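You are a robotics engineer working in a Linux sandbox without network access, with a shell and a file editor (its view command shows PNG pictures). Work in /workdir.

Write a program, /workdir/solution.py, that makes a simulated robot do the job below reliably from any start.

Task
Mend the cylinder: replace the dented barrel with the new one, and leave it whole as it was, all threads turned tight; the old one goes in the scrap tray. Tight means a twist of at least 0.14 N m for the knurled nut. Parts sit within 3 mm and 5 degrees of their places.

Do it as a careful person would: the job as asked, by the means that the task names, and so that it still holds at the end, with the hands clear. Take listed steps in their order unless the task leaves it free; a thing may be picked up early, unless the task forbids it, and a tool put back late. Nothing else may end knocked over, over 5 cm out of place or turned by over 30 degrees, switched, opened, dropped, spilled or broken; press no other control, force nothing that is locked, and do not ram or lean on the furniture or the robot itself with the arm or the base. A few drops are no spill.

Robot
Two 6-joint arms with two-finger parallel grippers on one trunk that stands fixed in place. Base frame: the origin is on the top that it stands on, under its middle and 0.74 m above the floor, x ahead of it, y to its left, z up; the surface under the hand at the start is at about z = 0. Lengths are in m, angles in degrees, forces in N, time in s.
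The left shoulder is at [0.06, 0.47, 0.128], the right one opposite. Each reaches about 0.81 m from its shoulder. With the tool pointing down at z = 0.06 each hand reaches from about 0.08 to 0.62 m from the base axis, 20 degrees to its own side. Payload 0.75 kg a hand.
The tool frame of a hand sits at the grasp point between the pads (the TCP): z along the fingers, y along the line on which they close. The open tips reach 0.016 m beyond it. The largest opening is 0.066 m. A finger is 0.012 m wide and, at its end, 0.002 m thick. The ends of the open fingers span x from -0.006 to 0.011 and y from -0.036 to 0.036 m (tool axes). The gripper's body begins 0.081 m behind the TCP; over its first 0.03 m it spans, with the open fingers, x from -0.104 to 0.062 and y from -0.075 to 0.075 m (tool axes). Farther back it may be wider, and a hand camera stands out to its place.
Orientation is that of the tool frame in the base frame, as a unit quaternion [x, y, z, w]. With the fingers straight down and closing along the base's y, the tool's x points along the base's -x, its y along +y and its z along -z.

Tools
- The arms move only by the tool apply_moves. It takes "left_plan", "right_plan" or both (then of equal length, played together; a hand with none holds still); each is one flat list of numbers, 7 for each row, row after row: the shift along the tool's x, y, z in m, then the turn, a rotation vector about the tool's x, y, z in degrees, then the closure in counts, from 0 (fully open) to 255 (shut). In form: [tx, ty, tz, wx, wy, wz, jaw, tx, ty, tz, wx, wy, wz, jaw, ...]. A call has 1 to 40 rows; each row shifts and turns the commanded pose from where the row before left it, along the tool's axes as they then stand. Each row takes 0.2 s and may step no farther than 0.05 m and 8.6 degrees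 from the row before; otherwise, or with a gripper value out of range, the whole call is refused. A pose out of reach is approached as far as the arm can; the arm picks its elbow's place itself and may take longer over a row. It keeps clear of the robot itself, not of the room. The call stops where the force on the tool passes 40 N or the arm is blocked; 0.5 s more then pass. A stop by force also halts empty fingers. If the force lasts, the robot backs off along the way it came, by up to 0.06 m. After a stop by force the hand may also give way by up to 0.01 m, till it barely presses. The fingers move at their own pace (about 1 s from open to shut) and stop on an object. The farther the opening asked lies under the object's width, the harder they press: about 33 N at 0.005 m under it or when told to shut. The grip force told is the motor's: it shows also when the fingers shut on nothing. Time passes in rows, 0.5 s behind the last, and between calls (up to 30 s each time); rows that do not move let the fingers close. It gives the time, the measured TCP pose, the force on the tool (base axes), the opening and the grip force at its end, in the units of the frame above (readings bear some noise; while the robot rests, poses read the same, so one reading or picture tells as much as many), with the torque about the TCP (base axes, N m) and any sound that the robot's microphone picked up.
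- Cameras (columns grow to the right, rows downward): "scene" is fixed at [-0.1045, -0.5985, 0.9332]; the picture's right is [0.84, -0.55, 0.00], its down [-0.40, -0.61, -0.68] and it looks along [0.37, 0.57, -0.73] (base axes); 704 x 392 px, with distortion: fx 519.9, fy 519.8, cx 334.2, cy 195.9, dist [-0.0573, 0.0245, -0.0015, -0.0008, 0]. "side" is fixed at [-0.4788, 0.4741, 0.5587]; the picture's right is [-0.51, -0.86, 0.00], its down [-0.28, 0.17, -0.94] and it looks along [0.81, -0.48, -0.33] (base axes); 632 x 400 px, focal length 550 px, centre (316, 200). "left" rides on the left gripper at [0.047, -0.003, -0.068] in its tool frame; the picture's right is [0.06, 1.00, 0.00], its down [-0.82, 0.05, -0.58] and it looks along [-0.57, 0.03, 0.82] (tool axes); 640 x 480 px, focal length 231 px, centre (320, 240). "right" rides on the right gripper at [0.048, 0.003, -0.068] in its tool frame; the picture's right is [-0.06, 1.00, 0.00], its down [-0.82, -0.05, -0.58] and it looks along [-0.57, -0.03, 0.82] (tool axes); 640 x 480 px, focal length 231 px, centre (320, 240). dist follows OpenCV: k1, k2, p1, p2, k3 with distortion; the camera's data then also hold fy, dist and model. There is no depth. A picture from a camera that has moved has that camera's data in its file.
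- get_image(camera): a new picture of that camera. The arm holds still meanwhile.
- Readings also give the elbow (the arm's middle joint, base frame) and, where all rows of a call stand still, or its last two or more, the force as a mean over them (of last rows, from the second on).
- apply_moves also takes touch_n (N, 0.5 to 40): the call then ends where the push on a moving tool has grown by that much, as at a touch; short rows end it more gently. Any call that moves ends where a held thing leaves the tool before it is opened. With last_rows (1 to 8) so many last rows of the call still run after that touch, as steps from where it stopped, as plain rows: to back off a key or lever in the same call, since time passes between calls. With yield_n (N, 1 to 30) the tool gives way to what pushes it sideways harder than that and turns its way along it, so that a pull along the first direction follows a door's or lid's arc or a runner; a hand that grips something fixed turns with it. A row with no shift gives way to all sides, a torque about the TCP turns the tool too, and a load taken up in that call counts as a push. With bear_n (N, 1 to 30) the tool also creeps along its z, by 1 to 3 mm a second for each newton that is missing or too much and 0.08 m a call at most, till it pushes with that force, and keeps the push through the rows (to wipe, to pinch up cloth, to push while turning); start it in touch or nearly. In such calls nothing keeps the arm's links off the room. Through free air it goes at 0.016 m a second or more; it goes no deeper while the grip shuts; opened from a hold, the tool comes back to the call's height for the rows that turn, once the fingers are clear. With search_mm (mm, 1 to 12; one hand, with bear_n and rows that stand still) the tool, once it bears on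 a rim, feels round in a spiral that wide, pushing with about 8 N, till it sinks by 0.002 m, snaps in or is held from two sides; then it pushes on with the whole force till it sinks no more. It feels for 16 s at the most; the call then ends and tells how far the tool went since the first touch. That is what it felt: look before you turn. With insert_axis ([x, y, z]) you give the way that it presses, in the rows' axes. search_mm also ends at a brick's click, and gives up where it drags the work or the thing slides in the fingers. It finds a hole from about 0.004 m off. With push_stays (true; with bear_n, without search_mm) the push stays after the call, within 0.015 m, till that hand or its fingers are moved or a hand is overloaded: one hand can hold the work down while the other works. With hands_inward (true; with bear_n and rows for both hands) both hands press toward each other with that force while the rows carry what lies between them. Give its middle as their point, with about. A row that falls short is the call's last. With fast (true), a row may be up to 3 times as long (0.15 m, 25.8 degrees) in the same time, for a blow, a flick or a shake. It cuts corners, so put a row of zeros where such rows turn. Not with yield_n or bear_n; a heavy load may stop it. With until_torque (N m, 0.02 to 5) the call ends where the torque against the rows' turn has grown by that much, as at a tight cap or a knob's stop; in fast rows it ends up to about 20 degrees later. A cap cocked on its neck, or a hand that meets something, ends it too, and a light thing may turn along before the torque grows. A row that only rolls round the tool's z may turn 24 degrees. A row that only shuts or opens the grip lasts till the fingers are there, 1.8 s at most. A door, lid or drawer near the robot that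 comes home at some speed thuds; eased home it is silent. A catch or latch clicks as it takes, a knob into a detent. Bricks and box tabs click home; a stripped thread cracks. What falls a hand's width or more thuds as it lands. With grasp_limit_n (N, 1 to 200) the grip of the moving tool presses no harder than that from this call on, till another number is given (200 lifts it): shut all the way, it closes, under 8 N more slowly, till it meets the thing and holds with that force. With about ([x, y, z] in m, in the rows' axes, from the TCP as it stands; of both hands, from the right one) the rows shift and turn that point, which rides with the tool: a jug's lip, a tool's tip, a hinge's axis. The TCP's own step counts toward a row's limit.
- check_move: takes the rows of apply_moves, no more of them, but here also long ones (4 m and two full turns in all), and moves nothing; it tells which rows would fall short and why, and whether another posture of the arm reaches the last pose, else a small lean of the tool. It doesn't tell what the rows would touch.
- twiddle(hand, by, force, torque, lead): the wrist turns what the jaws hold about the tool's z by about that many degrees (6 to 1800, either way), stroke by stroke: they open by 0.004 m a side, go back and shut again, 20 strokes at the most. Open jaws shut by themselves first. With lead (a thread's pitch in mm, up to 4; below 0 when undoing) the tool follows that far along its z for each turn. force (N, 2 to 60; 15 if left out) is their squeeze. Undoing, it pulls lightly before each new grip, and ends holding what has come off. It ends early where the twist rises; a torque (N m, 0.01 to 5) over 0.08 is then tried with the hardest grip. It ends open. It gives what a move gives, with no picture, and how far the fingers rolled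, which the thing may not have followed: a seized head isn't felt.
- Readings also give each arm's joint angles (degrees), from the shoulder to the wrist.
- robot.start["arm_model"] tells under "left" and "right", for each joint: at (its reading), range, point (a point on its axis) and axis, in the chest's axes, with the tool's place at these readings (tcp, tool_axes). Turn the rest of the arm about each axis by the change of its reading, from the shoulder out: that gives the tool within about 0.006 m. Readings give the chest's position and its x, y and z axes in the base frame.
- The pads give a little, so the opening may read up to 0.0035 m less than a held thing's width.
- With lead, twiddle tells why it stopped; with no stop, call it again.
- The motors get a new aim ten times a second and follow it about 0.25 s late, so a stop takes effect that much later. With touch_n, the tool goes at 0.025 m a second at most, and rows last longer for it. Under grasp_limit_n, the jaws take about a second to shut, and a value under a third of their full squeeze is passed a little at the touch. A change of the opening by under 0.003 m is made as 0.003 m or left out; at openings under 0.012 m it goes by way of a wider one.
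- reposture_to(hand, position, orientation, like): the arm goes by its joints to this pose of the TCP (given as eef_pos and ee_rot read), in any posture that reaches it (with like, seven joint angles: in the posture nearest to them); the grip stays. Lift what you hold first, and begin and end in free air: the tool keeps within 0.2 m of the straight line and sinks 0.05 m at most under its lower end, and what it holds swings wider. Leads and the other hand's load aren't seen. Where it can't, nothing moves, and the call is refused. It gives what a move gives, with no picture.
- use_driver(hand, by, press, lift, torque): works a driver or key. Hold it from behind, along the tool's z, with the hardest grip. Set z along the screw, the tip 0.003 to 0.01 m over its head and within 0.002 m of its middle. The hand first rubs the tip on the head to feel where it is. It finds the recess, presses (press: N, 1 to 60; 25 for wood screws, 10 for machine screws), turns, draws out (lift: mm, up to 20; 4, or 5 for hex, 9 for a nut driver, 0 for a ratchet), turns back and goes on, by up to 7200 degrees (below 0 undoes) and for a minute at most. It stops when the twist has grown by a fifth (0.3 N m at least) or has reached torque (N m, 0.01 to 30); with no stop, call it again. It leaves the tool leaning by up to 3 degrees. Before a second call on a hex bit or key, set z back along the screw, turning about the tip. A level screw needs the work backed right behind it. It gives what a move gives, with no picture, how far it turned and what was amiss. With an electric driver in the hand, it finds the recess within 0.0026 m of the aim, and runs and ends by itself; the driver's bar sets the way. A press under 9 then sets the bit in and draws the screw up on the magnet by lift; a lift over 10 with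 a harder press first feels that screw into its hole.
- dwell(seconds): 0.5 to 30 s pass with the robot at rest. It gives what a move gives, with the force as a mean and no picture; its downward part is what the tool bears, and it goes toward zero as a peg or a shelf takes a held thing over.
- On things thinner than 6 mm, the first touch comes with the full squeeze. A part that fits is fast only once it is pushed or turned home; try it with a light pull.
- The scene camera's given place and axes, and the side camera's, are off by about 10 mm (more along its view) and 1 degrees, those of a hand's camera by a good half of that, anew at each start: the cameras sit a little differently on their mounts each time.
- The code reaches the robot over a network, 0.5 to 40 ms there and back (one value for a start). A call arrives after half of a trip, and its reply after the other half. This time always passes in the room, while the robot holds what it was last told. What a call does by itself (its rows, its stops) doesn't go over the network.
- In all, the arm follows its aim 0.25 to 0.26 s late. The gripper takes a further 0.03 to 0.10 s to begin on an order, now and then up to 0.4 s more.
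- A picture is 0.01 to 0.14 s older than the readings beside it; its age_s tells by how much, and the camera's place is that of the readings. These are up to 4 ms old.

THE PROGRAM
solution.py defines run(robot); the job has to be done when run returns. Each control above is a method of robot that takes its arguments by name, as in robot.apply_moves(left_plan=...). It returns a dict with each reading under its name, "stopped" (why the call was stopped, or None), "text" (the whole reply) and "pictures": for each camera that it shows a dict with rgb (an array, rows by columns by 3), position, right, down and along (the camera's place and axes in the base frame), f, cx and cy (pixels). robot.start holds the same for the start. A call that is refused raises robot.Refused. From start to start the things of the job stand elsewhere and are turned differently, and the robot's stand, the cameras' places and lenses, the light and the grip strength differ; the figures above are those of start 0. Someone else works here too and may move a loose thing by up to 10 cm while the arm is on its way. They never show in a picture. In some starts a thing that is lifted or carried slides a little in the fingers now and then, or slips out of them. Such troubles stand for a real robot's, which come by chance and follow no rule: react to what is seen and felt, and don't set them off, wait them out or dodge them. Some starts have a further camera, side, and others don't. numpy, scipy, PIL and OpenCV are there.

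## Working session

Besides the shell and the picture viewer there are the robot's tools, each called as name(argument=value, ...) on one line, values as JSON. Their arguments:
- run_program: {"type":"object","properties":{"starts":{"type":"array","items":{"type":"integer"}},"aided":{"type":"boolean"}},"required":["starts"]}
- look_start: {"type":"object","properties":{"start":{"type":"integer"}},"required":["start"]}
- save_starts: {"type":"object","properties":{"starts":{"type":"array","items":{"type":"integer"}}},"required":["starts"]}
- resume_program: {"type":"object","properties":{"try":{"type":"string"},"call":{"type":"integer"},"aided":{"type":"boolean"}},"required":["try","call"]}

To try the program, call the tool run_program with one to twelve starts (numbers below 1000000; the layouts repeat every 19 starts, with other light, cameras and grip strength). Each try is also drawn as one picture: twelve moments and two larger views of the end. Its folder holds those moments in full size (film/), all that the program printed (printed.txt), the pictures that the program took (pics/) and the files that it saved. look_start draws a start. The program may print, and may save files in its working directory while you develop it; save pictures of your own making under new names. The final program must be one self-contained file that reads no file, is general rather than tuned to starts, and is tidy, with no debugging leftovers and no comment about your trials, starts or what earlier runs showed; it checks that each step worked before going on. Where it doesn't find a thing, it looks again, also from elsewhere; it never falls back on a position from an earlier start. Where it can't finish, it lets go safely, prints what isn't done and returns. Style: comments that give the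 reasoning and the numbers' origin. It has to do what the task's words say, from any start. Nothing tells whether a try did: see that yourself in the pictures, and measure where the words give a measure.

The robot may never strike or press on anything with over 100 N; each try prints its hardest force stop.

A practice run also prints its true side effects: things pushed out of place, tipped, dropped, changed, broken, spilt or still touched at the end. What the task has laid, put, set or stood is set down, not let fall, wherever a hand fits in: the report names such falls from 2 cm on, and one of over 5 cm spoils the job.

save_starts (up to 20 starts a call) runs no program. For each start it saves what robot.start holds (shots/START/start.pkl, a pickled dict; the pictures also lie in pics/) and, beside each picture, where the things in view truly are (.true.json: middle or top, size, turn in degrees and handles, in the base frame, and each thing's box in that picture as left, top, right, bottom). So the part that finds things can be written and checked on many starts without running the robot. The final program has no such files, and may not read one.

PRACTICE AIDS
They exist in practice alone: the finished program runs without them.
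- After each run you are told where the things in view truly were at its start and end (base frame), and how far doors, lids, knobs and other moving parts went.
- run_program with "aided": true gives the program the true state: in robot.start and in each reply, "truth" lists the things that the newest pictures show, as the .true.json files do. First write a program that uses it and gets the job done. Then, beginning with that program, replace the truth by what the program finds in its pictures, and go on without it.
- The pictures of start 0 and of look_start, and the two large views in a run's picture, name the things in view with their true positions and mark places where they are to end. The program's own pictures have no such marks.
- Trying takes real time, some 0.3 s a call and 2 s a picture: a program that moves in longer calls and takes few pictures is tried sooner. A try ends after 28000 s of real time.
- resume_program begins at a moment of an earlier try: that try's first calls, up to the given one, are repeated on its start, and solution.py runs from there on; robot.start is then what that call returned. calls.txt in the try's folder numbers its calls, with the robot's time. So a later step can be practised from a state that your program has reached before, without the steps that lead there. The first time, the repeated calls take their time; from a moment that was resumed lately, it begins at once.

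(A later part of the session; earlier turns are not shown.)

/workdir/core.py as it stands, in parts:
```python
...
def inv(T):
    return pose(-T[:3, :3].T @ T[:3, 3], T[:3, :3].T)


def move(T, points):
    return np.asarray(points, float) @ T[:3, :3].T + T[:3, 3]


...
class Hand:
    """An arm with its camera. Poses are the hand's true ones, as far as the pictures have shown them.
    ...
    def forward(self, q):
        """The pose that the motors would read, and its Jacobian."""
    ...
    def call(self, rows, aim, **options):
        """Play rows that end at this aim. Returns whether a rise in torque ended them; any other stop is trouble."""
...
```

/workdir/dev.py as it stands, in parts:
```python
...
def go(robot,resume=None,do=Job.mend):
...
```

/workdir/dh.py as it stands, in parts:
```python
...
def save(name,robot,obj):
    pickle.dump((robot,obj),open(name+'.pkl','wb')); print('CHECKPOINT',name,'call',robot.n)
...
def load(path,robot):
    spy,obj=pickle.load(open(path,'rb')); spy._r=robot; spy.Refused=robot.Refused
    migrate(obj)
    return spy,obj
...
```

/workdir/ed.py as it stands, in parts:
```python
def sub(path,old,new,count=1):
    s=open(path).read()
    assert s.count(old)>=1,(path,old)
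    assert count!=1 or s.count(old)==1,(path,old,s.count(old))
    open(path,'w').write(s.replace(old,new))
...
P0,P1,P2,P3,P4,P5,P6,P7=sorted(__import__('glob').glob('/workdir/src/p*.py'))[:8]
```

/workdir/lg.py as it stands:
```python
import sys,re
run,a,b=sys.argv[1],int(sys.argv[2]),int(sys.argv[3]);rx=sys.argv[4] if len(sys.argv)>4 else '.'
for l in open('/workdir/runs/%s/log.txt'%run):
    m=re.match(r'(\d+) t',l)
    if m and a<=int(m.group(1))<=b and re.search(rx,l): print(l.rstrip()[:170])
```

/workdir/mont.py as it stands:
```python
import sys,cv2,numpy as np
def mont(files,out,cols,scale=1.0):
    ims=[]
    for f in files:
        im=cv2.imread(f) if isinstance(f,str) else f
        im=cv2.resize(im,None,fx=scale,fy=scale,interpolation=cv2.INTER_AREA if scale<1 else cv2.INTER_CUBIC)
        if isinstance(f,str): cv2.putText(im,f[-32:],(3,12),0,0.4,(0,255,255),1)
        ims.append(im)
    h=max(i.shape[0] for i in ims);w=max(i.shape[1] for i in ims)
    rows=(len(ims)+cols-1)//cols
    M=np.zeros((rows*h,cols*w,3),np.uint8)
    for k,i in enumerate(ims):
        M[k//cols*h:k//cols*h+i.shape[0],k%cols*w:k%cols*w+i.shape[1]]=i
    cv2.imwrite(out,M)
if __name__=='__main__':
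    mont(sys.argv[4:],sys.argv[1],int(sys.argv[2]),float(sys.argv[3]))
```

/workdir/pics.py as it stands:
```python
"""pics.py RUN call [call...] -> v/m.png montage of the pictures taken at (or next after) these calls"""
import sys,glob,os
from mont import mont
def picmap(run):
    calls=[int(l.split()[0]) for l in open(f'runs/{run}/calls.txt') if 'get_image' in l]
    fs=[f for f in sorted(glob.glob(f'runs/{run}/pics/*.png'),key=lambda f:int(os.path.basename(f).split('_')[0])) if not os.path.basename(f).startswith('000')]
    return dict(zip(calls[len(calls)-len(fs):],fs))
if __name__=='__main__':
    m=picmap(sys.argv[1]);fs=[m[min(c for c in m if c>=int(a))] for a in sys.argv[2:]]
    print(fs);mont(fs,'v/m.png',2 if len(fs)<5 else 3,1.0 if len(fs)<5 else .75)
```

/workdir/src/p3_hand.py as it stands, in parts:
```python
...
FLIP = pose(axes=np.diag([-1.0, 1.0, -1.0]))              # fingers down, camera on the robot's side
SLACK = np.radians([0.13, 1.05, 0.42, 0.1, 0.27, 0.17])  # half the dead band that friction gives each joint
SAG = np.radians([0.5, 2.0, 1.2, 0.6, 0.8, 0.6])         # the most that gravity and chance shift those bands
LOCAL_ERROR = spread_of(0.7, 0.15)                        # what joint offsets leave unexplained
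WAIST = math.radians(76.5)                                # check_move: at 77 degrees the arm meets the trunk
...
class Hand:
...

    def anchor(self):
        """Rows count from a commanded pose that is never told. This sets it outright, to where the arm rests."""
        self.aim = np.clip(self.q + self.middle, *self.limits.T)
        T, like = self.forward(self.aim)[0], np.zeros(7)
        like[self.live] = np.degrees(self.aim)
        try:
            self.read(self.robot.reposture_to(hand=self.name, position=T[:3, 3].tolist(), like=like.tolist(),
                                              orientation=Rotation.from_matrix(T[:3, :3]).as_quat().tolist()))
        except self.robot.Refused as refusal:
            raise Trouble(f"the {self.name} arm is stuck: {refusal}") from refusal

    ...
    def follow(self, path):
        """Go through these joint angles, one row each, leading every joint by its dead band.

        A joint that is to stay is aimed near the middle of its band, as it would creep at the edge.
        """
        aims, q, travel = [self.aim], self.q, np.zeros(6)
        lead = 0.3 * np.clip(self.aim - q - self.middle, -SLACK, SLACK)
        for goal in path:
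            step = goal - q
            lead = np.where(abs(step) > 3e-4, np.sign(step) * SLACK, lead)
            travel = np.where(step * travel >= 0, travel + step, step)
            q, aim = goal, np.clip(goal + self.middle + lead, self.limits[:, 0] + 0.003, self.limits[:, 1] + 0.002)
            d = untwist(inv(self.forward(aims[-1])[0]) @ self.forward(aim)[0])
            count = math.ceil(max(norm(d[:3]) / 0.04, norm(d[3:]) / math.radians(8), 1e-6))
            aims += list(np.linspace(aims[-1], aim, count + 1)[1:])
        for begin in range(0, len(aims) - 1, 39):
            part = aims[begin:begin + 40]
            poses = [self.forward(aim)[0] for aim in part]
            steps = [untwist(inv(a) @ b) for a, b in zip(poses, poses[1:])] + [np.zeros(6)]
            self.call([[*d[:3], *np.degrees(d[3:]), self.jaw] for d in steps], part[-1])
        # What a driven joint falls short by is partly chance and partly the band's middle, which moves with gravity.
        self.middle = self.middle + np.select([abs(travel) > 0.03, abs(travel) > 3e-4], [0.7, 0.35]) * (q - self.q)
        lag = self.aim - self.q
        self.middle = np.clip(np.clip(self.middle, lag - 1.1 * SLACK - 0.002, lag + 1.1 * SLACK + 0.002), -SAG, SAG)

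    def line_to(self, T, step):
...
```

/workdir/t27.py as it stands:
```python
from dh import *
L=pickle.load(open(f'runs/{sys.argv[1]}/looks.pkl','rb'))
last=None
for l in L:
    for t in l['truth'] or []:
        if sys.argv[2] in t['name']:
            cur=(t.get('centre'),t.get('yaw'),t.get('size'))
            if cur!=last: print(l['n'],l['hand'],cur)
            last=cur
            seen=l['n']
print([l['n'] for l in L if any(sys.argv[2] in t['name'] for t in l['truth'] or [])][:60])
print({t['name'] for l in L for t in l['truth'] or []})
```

```bash
cd /workdir && cat > t51.py <<'E'
from dh import *
import glob
st=pickle.load(open('shots/0/start.pkl','rb'))
class R: start=st
H={n:Hand(R,n) for n in('left','right')}
D={1:[],2:[],4:[]}
fs=sorted(glob.glob('runs/046_*/moves.pkl')+glob.glob('runs/05[12]*/moves.pkl'))
for fi,f in enumerate(fs):
    try: M=pickle.load(open(f,'rb'))
    except Exception: continue
    for m in M:
        n,name,q0,aim0,mid0,path,q,aim,held=m
        if len(path)<3: continue
        h=H[name];T,J=h.forward(q)
        for j in D:
            d=path[-1][j]-path[-3][j]
            if abs(d)>0.01 and abs(path[-1][j]-path[-2][j])>0.003:
                D[j].append((fi,name=='left',np.sign(d),np.degrees(aim[j]-q[j]),J[2,1],J[2,2],J[2,4],q[1],held))
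for j in D:
    A=np.array(D[j],float);print('joint',j,len(A))
    for cols,nm in (([],'none'),([4],'J1'),([4,5],'J1 J2'),([4,5,7],'J1 J2 q')):
        X=np.c_[np.ones(len(A)),A[:,2],A[:,cols],A[:,8]]
        c=np.linalg.lstsq(X,A[:,3],rcond=None)[0];r=A[:,3]-X@c
        # per start and hand
        key=A[:,0]*2+A[:,1];r2=r.copy()
        for k in np.unique(key): r2[key==k]-=r[key==k].mean()
        print(nm,np.round(c,2),'sd %.2f within %.2f'%(r.std(),r2.std()))
    if j==1:
        for lo in np.arange(.1,.6,.05):
            for s in (1,-1):
                k=(abs(A[:,4])>lo)&(abs(A[:,4])<lo+.05)&(A[:,2]==s)
                if k.sum()>5: print('%.2f'%lo,s,k.sum(),'%.2f +- %.2f'%(A[k,3].mean(),A[k,3].std()))
E
python3 t51.py; python3 lg.py 051_start312 545 565
```

```text
joint 1 5582
none [-0.79  0.77 -0.05] sd 0.41 within 0.40
J1 [ 0.15  0.86  2.87 -0.09] sd 0.33 within 0.32
J1 J2 [-0.44  0.89  3.27 -2.6  -0.08] sd 0.32 within 0.30
J1 J2 q [-0.04  0.89 10.1  -9.36  1.98 -0.09] sd 0.32 within 0.30
0.10 1 10 0.15 +- 0.16
0.10 -1 9 -0.99 +- 0.38
0.15 1 95 0.23 +- 0.39
0.15 -1 146 -1.08 +- 0.37
0.20 1 384 0.19 +- 0.32
0.20 -1 1090 -1.25 +- 0.27
0.25 1 658 0.10 +- 0.24
0.25 -1 212 -1.51 +- 0.29
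0.30 1 158 -0.05 +- 0.23
0.30 -1 673 -1.80 +- 0.27
0.35 1 294 -0.07 +- 0.24
0.35 -1 221 -1.99 +- 0.30
0.40 1 1118 -0.13 +- 0.36
0.40 -1 108 -2.33 +- 0.27
0.45 1 174 -0.23 +- 0.29
0.45 -1 47 -2.53 +- 0.33
0.50 1 101 -0.26 +- 0.34
0.50 -1 16 -2.78 +- 0.28
0.55 1 12 -0.26 +- 0.30
joint 2 6190
none [-0.4   0.47 -0.08] sd 0.50 within 0.44
J1 [-0.3   0.46  0.3  -0.08] sd 0.50 within 0.44
J1 J2 [-0.21  0.46  0.24  0.39 -0.07] sd 0.50 within 0.44
J1 J2 q [-0.42  0.46 -3.36  3.95 -1.04 -0.07] sd 0.50 within 0.44
joint 4 4534
none [0.01 0.23 0.01] sd 0.38 within 0.34
J1 [0.03 0.23 0.05 0.01] sd 0.38 within 0.34
J1 J2 [ 0.24  0.23 -0.17  1.07  0.02] sd 0.38 within 0.33
J1 J2 q [ 0.33  0.24  1.26 -0.35  0.41  0.02] sd 0.38 within 0.33
548 t1037    confirm end cover True 0.95 [0.0 -0.2 0.2|0.0 0.0 -0.1] False (0.222 -0.510 0.0060 -1)
550 t1039    confirm end cover True 0.85 [0.2 0.0 0.3|-0.0 -0.0 -0.1] False (0.222 -0.510 0.0063 -1)
555 t1044   felt 0.0 5 off [ 0.3 -0.5 -0.6]
558 t1048    hold 0.28 [0.0 0.0 -0.0|0.0 0.0 0.0] 0.0595
558 t1048  taken 0.0595 32.8
558 t1048  PUT end cover onto the cylinder
561 t1056 SAY stopped in row 24 (right hand): the force on the tool passed its limit at 46 N (the readings are from after the stop); the commanded pose is now the measure
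561 t1056  RECOVER 0.0602
561 t1056  PUT end cover to one side
565 t1065    hold 0.16 [0.0 0.0 -0.0|0.0 0.0 0.0] 0.0602
```

```bash
cd /workdir && for s in 402 403 409; do echo == $s; grep -n "DROP\|SAY\|search\|TAKE" runs/052_start$s/log.txt | tail -32 | cut -c1-170; python3 t27.py 052_start$s cover | tail -7 | cut -c1-200; done
```

```text
== 402
135:281 t648   search end cover  0.00 False best raw 0.58
143:292 t708   search end cover  0.65 (0.260 0.135 0.1823 axis 37 TIP 144) best raw 0.65
145:295 t741   search end cover near 0.68 (0.259 0.134 0.1825 axis 38 TIP 140) best raw 0.68
146:295 t741  TAKE end cover left turn 90 tilt 135  (0.259 0.134 0.1825 axis 38 TIP 140)
152:329 t794 SAY the fingers did not close on the end cover; looking again
161:342 t824   search end cover  0.00 False best raw 0.61
166:353 t883   search end cover  0.00 False best raw 0.59
167:353 t883 SAY the end cover is nowhere to be seen; looking again
173:364 t936   search end cover  0.00 False best raw 0.57
181:375 t995   search end cover  0.00 False best raw 0.60
182:375 t995 SAY the end cover is nowhere to be seen; looking again
191:386 t1048   search end cover  0.00 False best raw 0.64
196:397 t1108   search end cover  0.00 False best raw 0.61
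197:397 t1108 SAY the end cover is nowhere to be seen; looking again
203:408 t1161   search end cover  0.00 False best raw 0.58
211:419 t1220   search end cover  0.63 (-0.099 -0.030 0.0235 axis -73 TIP 83) best raw 0.63
212:419 t1220 SAY no hand reaches the end cover; looking again
221:430 t1273   search end cover  0.00 False best raw 0.63
226:441 t1332   search end cover  0.00 False best raw 0.59
227:441 t1332 SAY the end cover is nowhere to be seen; looking again
233:452 t1385   search end cover  0.00 False best raw 0.60
241:463 t1444   search end cover  0.00 False best raw 0.60
242:463 t1444 SAY the end cover is nowhere to be seen; looking again
251:474 t1498   search end cover  0.00 False best raw 0.64
256:485 t1556   search end cover  0.56 (-0.097 -0.030 0.0214 axis -71 TIP 83) best raw 0.64
257:485 t1556 SAY no hand reaches the end cover; looking again
263:496 t1609   search end cover  0.00 False best raw 0.55
271:507 t1668   search end cover  0.00 False best raw 0.62
272:507 t1668 SAY the end cover is nowhere to be seen; looking again
281:518 t1721   search end cover  0.00 False best raw 0.64
286:529 t1780   search end cover  0.00 False best raw 0.58
287:529 t1780 SAY the end cover is nowhere to be seen; looking again
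7 right ([0.235, 0.125, 0.149], -90.0, [0.06, 0.06, 0.027])
244 left ([0.235, 0.125, 0.199], -90.0, [0.06, 0.06, 0.027])
251 left ([0.244, 0.135, 0.174], -85.0, [0.06, 0.06, 0.027])
334 left ([0.246, 0.135, 0.174], -77.0, [0.06, 0.06, 0.027])
[7, 9, 11, 13, 15, 18, 20, 22, 24, 26, 30, 59, 63, 65, 76, 80, 108, 111, 113, 124, 128, 160, 163, 165, 176, 179, 210, 213, 215, 226, 230, 232, 244, 251, 253, 255, 257, 259, 262, 264, 266, 268, 270, 27
{'end cover', 'knurled nut', 'blue parts tray', 'dented barrel', 'scrap tray', 'leaflet', 'new barrel'}
== 403
145:322 t741 SAY the end cover is nowhere to be seen; looking again
153:333 t794   search end cover  0.00 False best raw 0.60
159:344 t854   search end cover  0.63 (0.179 -0.029 0.1596 axis 106 TIP 22) best raw 0.63
161:347 t888   search end cover near 0.95 (0.178 -0.034 0.1628 axis 93 TIP 35) best raw 0.95
162:347 t888  TAKE end cover left turn 270 tilt 0  (0.178 -0.034 0.1628 axis 93 TIP 35)
166:363 t919 SAY the fingers did not close on the end cover; looking again
174:376 t948   search end cover  0.00 False best raw 0.64
181:387 t1007   search end cover  0.66 (0.373 -0.007 0.0266 axis 0 TIP 72) best raw 0.66
182:387 t1007 SAY no hand reaches the end cover; looking again
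190:398 t1061   search end cover  0.00 False best raw 0.62
196:409 t1121   search end cover  0.00 False best raw 0.60
197:409 t1121 SAY the end cover is nowhere to be seen; looking again
205:420 t1174   search end cover  0.00 False best raw 0.66
212:431 t1234   search end cover  0.59 (0.372 -0.002 0.0355 axis 6 TIP 71) best raw 0.67
213:434 t1274   search end cover near 0.85 (0.374 -0.008 0.0299 axis 5 TIP 65) best raw 0.85
215:434 t1274 SAY no hand reaches the end cover; looking again
223:447 t1306   search end cover  0.00 False best raw 0.67
230:458 t1365   search end cover  0.64 (0.371 0.035 0.0292 axis 4 TIP 69) best raw 0.72
231:458 t1365 SAY no hand reaches the end cover; looking again
239:469 t1418   search end cover  0.00 False best raw 0.63
246:480 t1478   search end cover  0.58 (0.401 -0.110 0.0332 axis -172 TIP 107) best raw 0.66
247:480 t1478 SAY no hand reaches the end cover; looking again
255:491 t1531   search end cover  0.00 False best raw 0.66
262:502 t1590   search end cover  0.48 (0.373 -0.003 0.0298 axis 3 TIP 72) best raw 0.64
263:502 t1590 SAY no hand reaches the end cover; looking again
271:513 t1643   search end cover  0.00 False best raw 0.64
278:524 t1703   search end cover  0.41 (0.373 -0.010 0.0328 axis 5 TIP 71) best raw 0.65
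279:526 t1736   search end cover near 0.85 (0.374 -0.012 0.0321 axis 5 TIP 67) best raw 0.85
281:526 t1736 SAY no hand reaches the end cover; looking again
289:539 t1767   search end cover  0.00 False best raw 0.57
296:550 t1827   search end cover  0.00 False best raw 0.62
297:550 t1827 SAY the end cover is nowhere to be seen; looking again
7 right ([0.185, -0.025, 0.149], -90.0, [0.06, 0.06, 0.027])
275 right ([0.184, -0.026, 0.197], -90.0, [0.06, 0.06, 0.027])
281 right ([0.183, -0.031, 0.17], -63.0, [0.06, 0.06, 0.027])
368 left ([0.183, -0.03, 0.17], -67.0, [0.06, 0.06, 0.027])
[7, 9, 11, 13, 15, 18, 20, 22, 24, 26, 31, 59, 63, 65, 78, 82, 124, 128, 130, 141, 145, 180, 184, 186, 198, 202, 239, 242, 244, 256, 260, 262, 275, 281, 283, 285, 287, 289, 292, 294, 296, 298, 300, 30
{'scrap tray', 'knurled nut', 'blue parts tray', 'leaflet', 'dented barrel', 'new barrel', 'end cover'}
== 409
129:306 t644   search end cover  0.00 False best raw 0.55
130:306 t644 SAY the end cover is nowhere to be seen; looking again
137:317 t698   search end cover  0.00 False best raw 0.59
143:328 t758   search end cover  0.00 False best raw 0.60
144:328 t758 SAY the end cover is nowhere to be seen; looking again
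151:339 t811   search end cover  0.00 False best raw 0.59
157:350 t871   search end cover  0.00 False best raw 0.59
158:350 t871 SAY the end cover is nowhere to be seen; looking again
165:361 t924   search end cover  0.00 False best raw 0.55
171:372 t984   search end cover  0.00 False best raw 0.53
172:372 t984 SAY the end cover is nowhere to be seen; looking again
180:383 t1038   search end cover  0.00 False best raw 0.59
186:394 t1097   search end cover  0.00 False best raw 0.57
187:394 t1097 SAY the end cover is nowhere to be seen; looking again
194:405 t1150   search end cover  0.00 False best raw 0.56
200:416 t1210   search end cover  0.00 False best raw 0.55
201:416 t1210 SAY the end cover is nowhere to be seen; looking again
208:427 t1263   search end cover  0.00 False best raw 0.58
214:438 t1322   search end cover  0.00 False best raw 0.58
215:438 t1322 SAY the end cover is nowhere to be seen; looking again
222:449 t1376   search end cover  0.00 False best raw 0.54
228:460 t1435   search end cover  0.00 False best raw 0.54
229:460 t1435 SAY the end cover is nowhere to be seen; looking again
236:471 t1488   search end cover  0.00 False best raw 0.57
242:482 t1548   search end cover  0.00 False best raw 0.58
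243:482 t1548 SAY the end cover is nowhere to be seen; looking again
250:493 t1601   search end cover  0.00 False best raw 0.59
256:504 t1660   search end cover  0.00 False best raw 0.58
257:504 t1660 SAY the end cover is nowhere to be seen; looking again
264:515 t1713   search end cover  0.00 False best raw 0.56
270:526 t1772   search end cover  0.00 False best raw 0.54
271:526 t1772 SAY the end cover is nowhere to be seen; looking again
7 right ([0.235, 0.025, 0.149], -90.0, [0.06, 0.06, 0.027])
280 left ([0.235, 0.025, 0.197], -90.0, [0.06, 0.06, 0.027])
287 left ([0.225, 0.037, 0.174], -98.0, [0.06, 0.06, 0.027])
[7, 9, 11, 13, 15, 18, 20, 22, 24, 26, 30, 75, 79, 81, 95, 99, 136, 140, 142, 155, 158, 193, 196, 198, 210, 214, 245, 248, 250, 261, 265, 267, 280, 287, 289, 291, 293, 295, 298, 300, 302, 304, 306, 30
{'blue parts tray', 'knurled nut', 'end cover', 'new barrel', 'dented barrel', 'leaflet', 'scrap tray'}
```

```bash
cd /workdir && cat > t52.py <<'E'
"""zoomed crops of the cylinder top in the looks at these calls: t52.py RUN call..."""
from dh import *
from pics import picmap
from PIL import Image
ims=[]
for a in sys.argv[1:]:
    run,c=a.split(':');m=picmap(run)
    L=pickle.load(open(f'runs/{run}/looks.pkl','rb'))
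    l=min(L,key=lambda l:abs(l['n']-int(c)))
    im=np.array(Image.open(m[min(k for k in m if k>=l['n'])]).convert('RGB'))
    p=l['parts'][0][0][:3,3]*[1,1,0]+[0,0,.17]
    q=move(inv(l['camera']),p);u,v=320+231*q[0]/q[2],240+231*q[1]/q[2]
    s=int(231*.06/q[2])
    im=cv2.copyMakeBorder(im,300,300,300,300,cv2.BORDER_CONSTANT)
    ims.append(cv2.resize(im[int(v)+300-s:int(v)+300+s,int(u)+300-s:int(u)+300+s],(400,400),interpolation=cv2.INTER_CUBIC))
while len(ims)%3: ims.append(0*ims[0])
Image.fromarray(np.vstack([np.hstack(ims[i:i+3]) for i in range(0,len(ims),3)])).save('v/m.png')
E
python3 t52.py 052_start402:251 052_start402:253 052_start402:295 052_start403:281 052_start403:283 052_start403:347 052_start409:287 052_start409:289 052_start409:295
```

```text
(no output)
```

View /workdir/v/m.png

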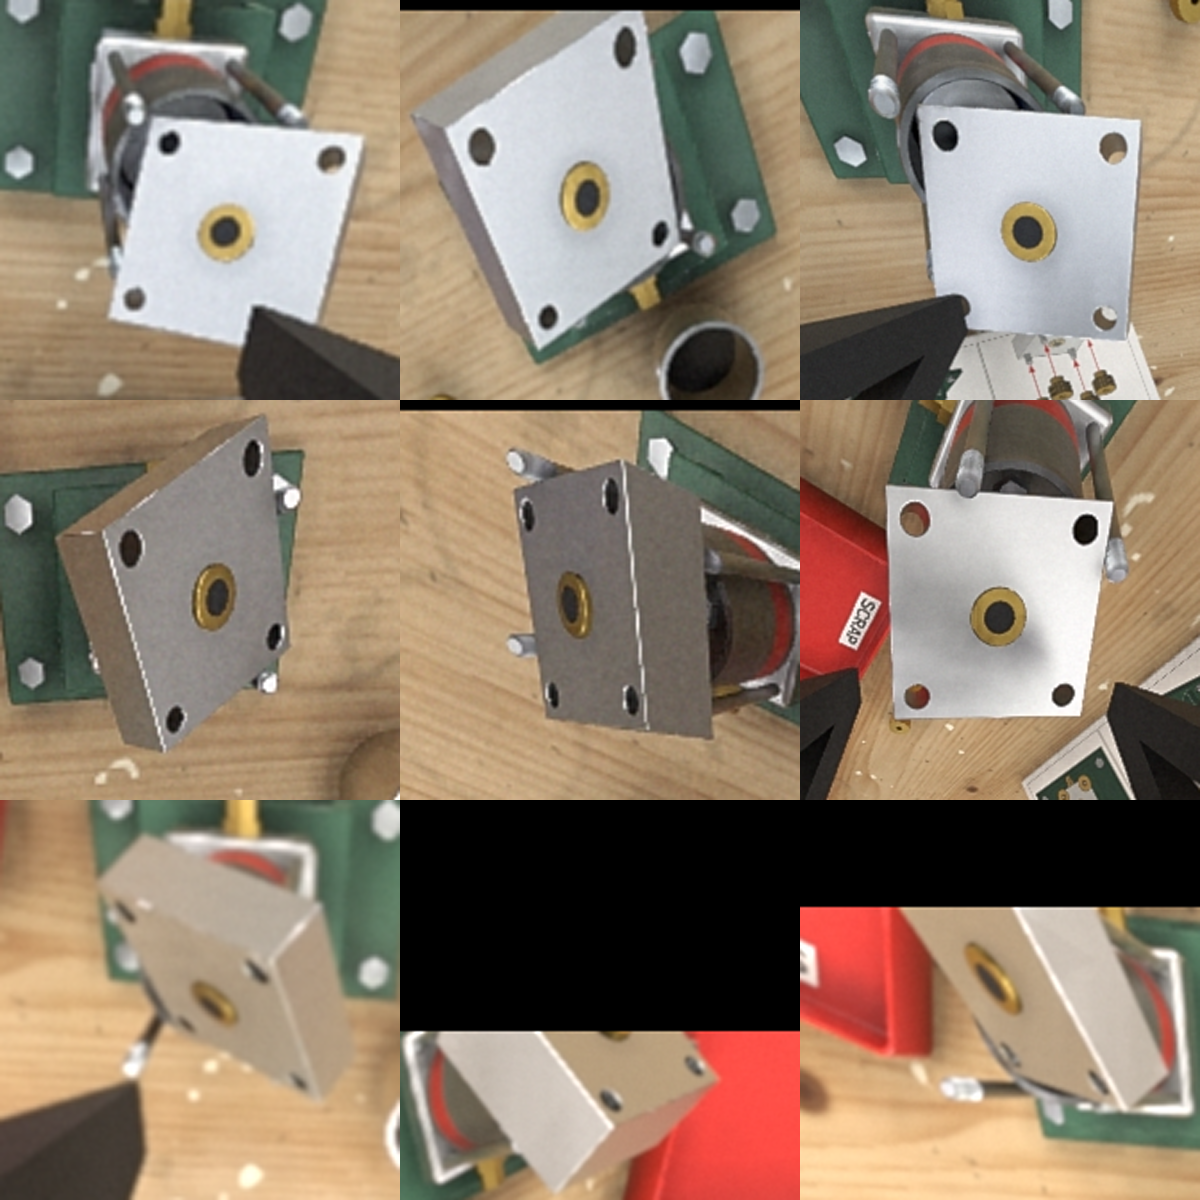

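```bash
cd /workdir && cat ed.py build.py && cat > t53.py <<'E'
from dh import *
import glob
st=pickle.load(open('shots/0/start.pkl','rb'))
class R: start=st
H={n:Hand(R,n) for n in('left','right')}
D=[]
fs=sorted(glob.glob('runs/046_*/moves.pkl')+glob.glob('runs/05[12]*/moves.pkl'))
for fi,f in enumerate(fs):
    try: M=pickle.load(open(f,'rb'))
    except Exception: continue
    for m in M:
        n,name,q0,aim0,mid0,path,q,aim,held=m
        h=H[name];T,J=h.forward(q)
        prev=path[-2] if len(path)>1 else q0
        for j in (1,2):
            d=path[-1][j]-prev[j];moved=q[j]-q0[j]
            if abs(d)>0.002 and abs(moved)>0.004 and d*moved>0:
                D.append((j,fi,name=='left',np.sign(d),np.degrees(aim[j]-q[j]),-J[2,1],-J[2,2],abs(np.degrees(d)),abs(np.degrees(moved)),held,len(path)))
D=np.array(D,float);np.save('/tmp/D.npy',D)
for j in (1,2):
  for s in (1,-1):
    for nm,sel in (('small',D[:,8]<2),('big',D[:,8]>=2)):
        A=D[(D[:,0]==j)&(D[:,3]==s)&sel]
        X=np.c_[np.ones(len(A)),A[:,5]];c=np.linalg.lstsq(X,A[:,4],rcond=None)[0];r=A[:,4]-X@c
        key=A[:,1]*2+A[:,2];r2=r.copy()
        for k in np.unique(key): r2[key==k]-=r[key==k].mean()
        X2=np.c_[X,A[:,6],np.minimum(A[:,7],3),A[:,9]];c2=np.linalg.lstsq(X2,A[:,4],rcond=None)[0]
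        print(j,s,nm,len(A),np.round(c,2),'sd %.2f within %.2f'%(r.std(),r2.std()),np.round(c2,2),'%.2f'%(A[:,4]-X2@c2).std())
E
python3 t53.py
```

```text
def sub(path,old,new,count=1):
    s=open(path).read()
    assert s.count(old)>=1,(path,old)
    assert count!=1 or s.count(old)==1,(path,old,s.count(old))
    open(path,'w').write(s.replace(old,new))
def between(path,a,b,new):
    s=open(path).read()
    i=s.index(a);j=s.index(b,i) if b else len(s)
    open(path,'w').write(s[:i]+new+s[j:])
P0,P1,P2,P3,P4,P5,P6,P7=sorted(__import__('glob').glob('/workdir/src/p*.py'))[:8]
import glob
src='\n\n'.join(open(f).read().rstrip('\n')+'\n' for f in sorted(glob.glob('/workdir/src/p*.py')))
open('/workdir/core.py','w').write(src)
open('/workdir/final.py','w').write(''.join(l for l in src.splitlines(True) if not l.rstrip().endswith('#dev')))
1 1 small 3409 [ 0.43 -1.45] sd 0.26 within 0.24 [ 0.24 -1.89  1.07  0.22 -0.02] 0.25
1 1 big 2867 [ 0.52 -1.56] sd 0.32 within 0.29 [ 0.23 -2.06  1.45  0.04 -0.01] 0.31
1 -1 small 1075 [-0.48 -4.26] sd 0.28 within 0.24 [-1.11 -5.35  3.9  -0.05 -0.13] 0.23
1 -1 big 2632 [-0.07 -5.11] sd 0.29 within 0.26 [-0.91 -5.43  3.47 -0.02 -0.1 ] 0.25
2 1 small 4828 [ 0.12 -0.19] sd 0.32 within 0.28 [ 0.2  -0.19 -0.52  0.18 -0.07] 0.31
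2 1 big 2877 [ 0.12 -0.22] sd 0.41 within 0.35 [ 0.18 -0.18 -0.12 -0.02 -0.06] 0.40
2 -1 small 1822 [-0.83  0.04] sd 0.36 within 0.29 [-0.7   0.29 -0.47 -0.14 -0.04] 0.35
2 -1 big 3480 [-0.75 -0.35] sd 0.57 within 0.50 [-0.53 -0.13 -0.71 -0.04 -0.09] 0.57
```

```bash
cd /workdir && cp -r src src_052 && cat > /tmp/e.py <<'E'
from ed import *
sub(P3,'''SLACK = np.radians([0.13, 1.05, 0.42, 0.1, 0.27, 0.17])  # half the dead band that friction gives each joint
SAG = np.radians([0.5, 2.0, 1.2, 0.6, 0.8, 0.6])         # the most that gravity and chance shift those bands
''','''SLACK = np.radians([0.13, 0.36, 0.42, 0.1, 0.27, 0.17])   # half the dead band that friction gives each joint
SAG = np.radians([0.5, 1.2, 1.2, 0.6, 0.8, 0.6])          # the most that load and chance shift those bands
''')
sub(P3,'''    def anchor(self):
        """Rows count from a commanded pose that is never told. This sets it outright, to where the arm rests."""
        self.aim = np.clip(self.q + self.middle, *self.limits.T)
''','''    def band(self, q):
        """How far from each joint its aim has to lie to hold it, and by how much more or less to move it.

        The arm's weight shifts the shoulder's band by 3.1 degrees for each metre of reach, and widens it by 1.6 either way.
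        """
        reach = np.eye(6)[1] * abs(self.forward(q)[1][2, 1])
        return self.middle - np.radians(3.1 * reach), SLACK + np.radians(1.6 * reach)

    def anchor(self):
        """Rows count from a commanded pose that is never told. This sets it outright, to where the arm rests."""
        self.aim = np.clip(self.q + self.band(self.q)[0], *self.limits.T)
''')
sub(P3,'''        lead = 0.3 * np.clip(self.aim - q - self.middle, -SLACK, SLACK)
        for goal in path:
            step = goal - q
            lead = np.where(abs(step) > 3e-4, np.sign(step) * SLACK, lead)
            travel = np.where(step * travel >= 0, travel + step, step)
            q, aim = goal, np.clip(goal + self.middle + lead, self.limits[:, 0] + 0.003, self.limits[:, 1] + 0.002)
''','''        middle, slack = self.band(q)
        lead = 0.3 * np.clip((self.aim - q - middle) / slack, -1, 1)
        for goal in path:
            step, (middle, slack) = goal - q, self.band(goal)
            lead = np.where(abs(step) > 3e-4, np.sign(step), lead)
            travel = np.where(step * travel >= 0, travel + step, step)
            q, aim = goal, np.clip(goal + middle + lead * slack, self.limits[:, 0] + 0.003, self.limits[:, 1] + 0.002)
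''')
sub(P3,'''        # What a driven joint falls short by is partly chance and partly the band's middle, which moves with gravity.
        self.middle = self.middle + np.select([abs(travel) > 0.03, abs(travel) > 3e-4], [0.7, 0.35]) * (q - self.q)
        lag = self.aim - self.q
        self.middle = np.clip(np.clip(self.middle, lag - 1.1 * SLACK - 0.002, lag + 1.1 * SLACK + 0.002), -SAG, SAG)
''','''        # What a driven joint falls short by is partly chance and partly a shift of its band, within which it has come to rest.
        change = np.select([abs(travel) > 0.03, abs(travel) > 3e-4], [0.7, 0.35]) * (q - self.q)
        lag, leeway = self.aim - self.q - middle, 1.1 * slack + 0.002
        self.middle = np.clip(self.middle + np.clip(change, lag - leeway, lag + leeway), -SAG, SAG)
''')
E
PYTHONPATH=. python3 /tmp/e.py && grep -n "middle" src/p3_hand.py src/p7_job.py | grep -v "part.middle\|old.middle" && python3 build.py && grep -n "SLACK\|middle\|band\|lag" fake.py | head -20; cat fakeall.py | head -30
```

```text
src/p3_hand.py:60:        self.aim, self.middle = self.rest.copy(), np.zeros(6)
src/p3_hand.py:237:        return self.middle - np.radians(3.1 * reach), SLACK + np.radians(1.6 * reach)
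src/p3_hand.py:269:        A joint that is to stay is aimed near the middle of its band, as it would creep at the edge.
src/p3_hand.py:272:        middle, slack = self.band(q)
src/p3_hand.py:273:        lead = 0.3 * np.clip((self.aim - q - middle) / slack, -1, 1)
src/p3_hand.py:275:            step, (middle, slack) = goal - q, self.band(goal)
src/p3_hand.py:278:            q, aim = goal, np.clip(goal + middle + lead * slack, self.limits[:, 0] + 0.003, self.limits[:, 1] + 0.002)
src/p3_hand.py:289:        lag, leeway = self.aim - self.q - middle, 1.1 * slack + 0.002
src/p3_hand.py:290:        self.middle = np.clip(self.middle + np.clip(change, lag - leeway, lag + leeway), -SAG, SAG)
src/p3_hand.py:333:        middle, pushes, pressing = self.middle, [], False
src/p3_hand.py:346:                    middle = self.middle
src/p3_hand.py:350:            self.middle = middle
src/p7_job.py:275:        middle = hand.middle
src/p7_job.py:280:        hand.middle = middle
24:    core.SLACK[:]=0
31:    for h in job.hands: h.middle=np.zeros(6);h.aim=h.q.copy()
import glob,re,subprocess,sys,os
best={}
for p in sorted(glob.glob('runs/0*_start*/step0.pkl')):
    best[int(re.search(r'start(\d+)',p).group(1))%19]=p
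print(sorted(best))
for k in ([int(a) for a in sys.argv[1:]] or sorted(best)):
    r=subprocess.run(['python3','fake.py',best[k]],capture_output=True,text=True)
    log=open('/tmp/fk/log.txt').read().split('\n')
    takes=[' '.join(l.split()[3:]).split('(')[0] for l in log if ' TAKE' in l and 'barrel' in l]
    print(k,best[k],(r.stdout+r.stderr[-300:]).strip().replace('\n',' | ')[-300:],takes,flush=True)
```

```bash
cd /workdir && sed -i 's/    core.SLACK\[:\]=0/    core.Hand.band=lambda s,q:(s.middle,np.full(6,1e-9))/' fake.py && python3 fakeall.py 0 3 && cat > solution.py <<'E'
import sys; sys.path.insert(0,'/workdir')
import dev
def run(robot): dev.go(robot)
E
cp solution.py /tmp/sol_dev.py
```

```text
[0, 1, 2, 3, 4, 5, 6, 7, 8, 9, 10, 11, 12, 13, 14, 15, 16, 17, 18]
0 runs/046_start304/step0.pkl done 555 976.3000000000604 ['dented barrel right turn 90 tilt 35 ', 'new barrel left turn 0 tilt 0 ']
3 runs/052_start402/step0.pkl done 612 647.4000000000061 ['dented barrel left turn 180 tilt 45 ', 'new barrel left turn 213 tilt 6 WALL ', 'new barrel left turn 216 tilt 0 ']
```

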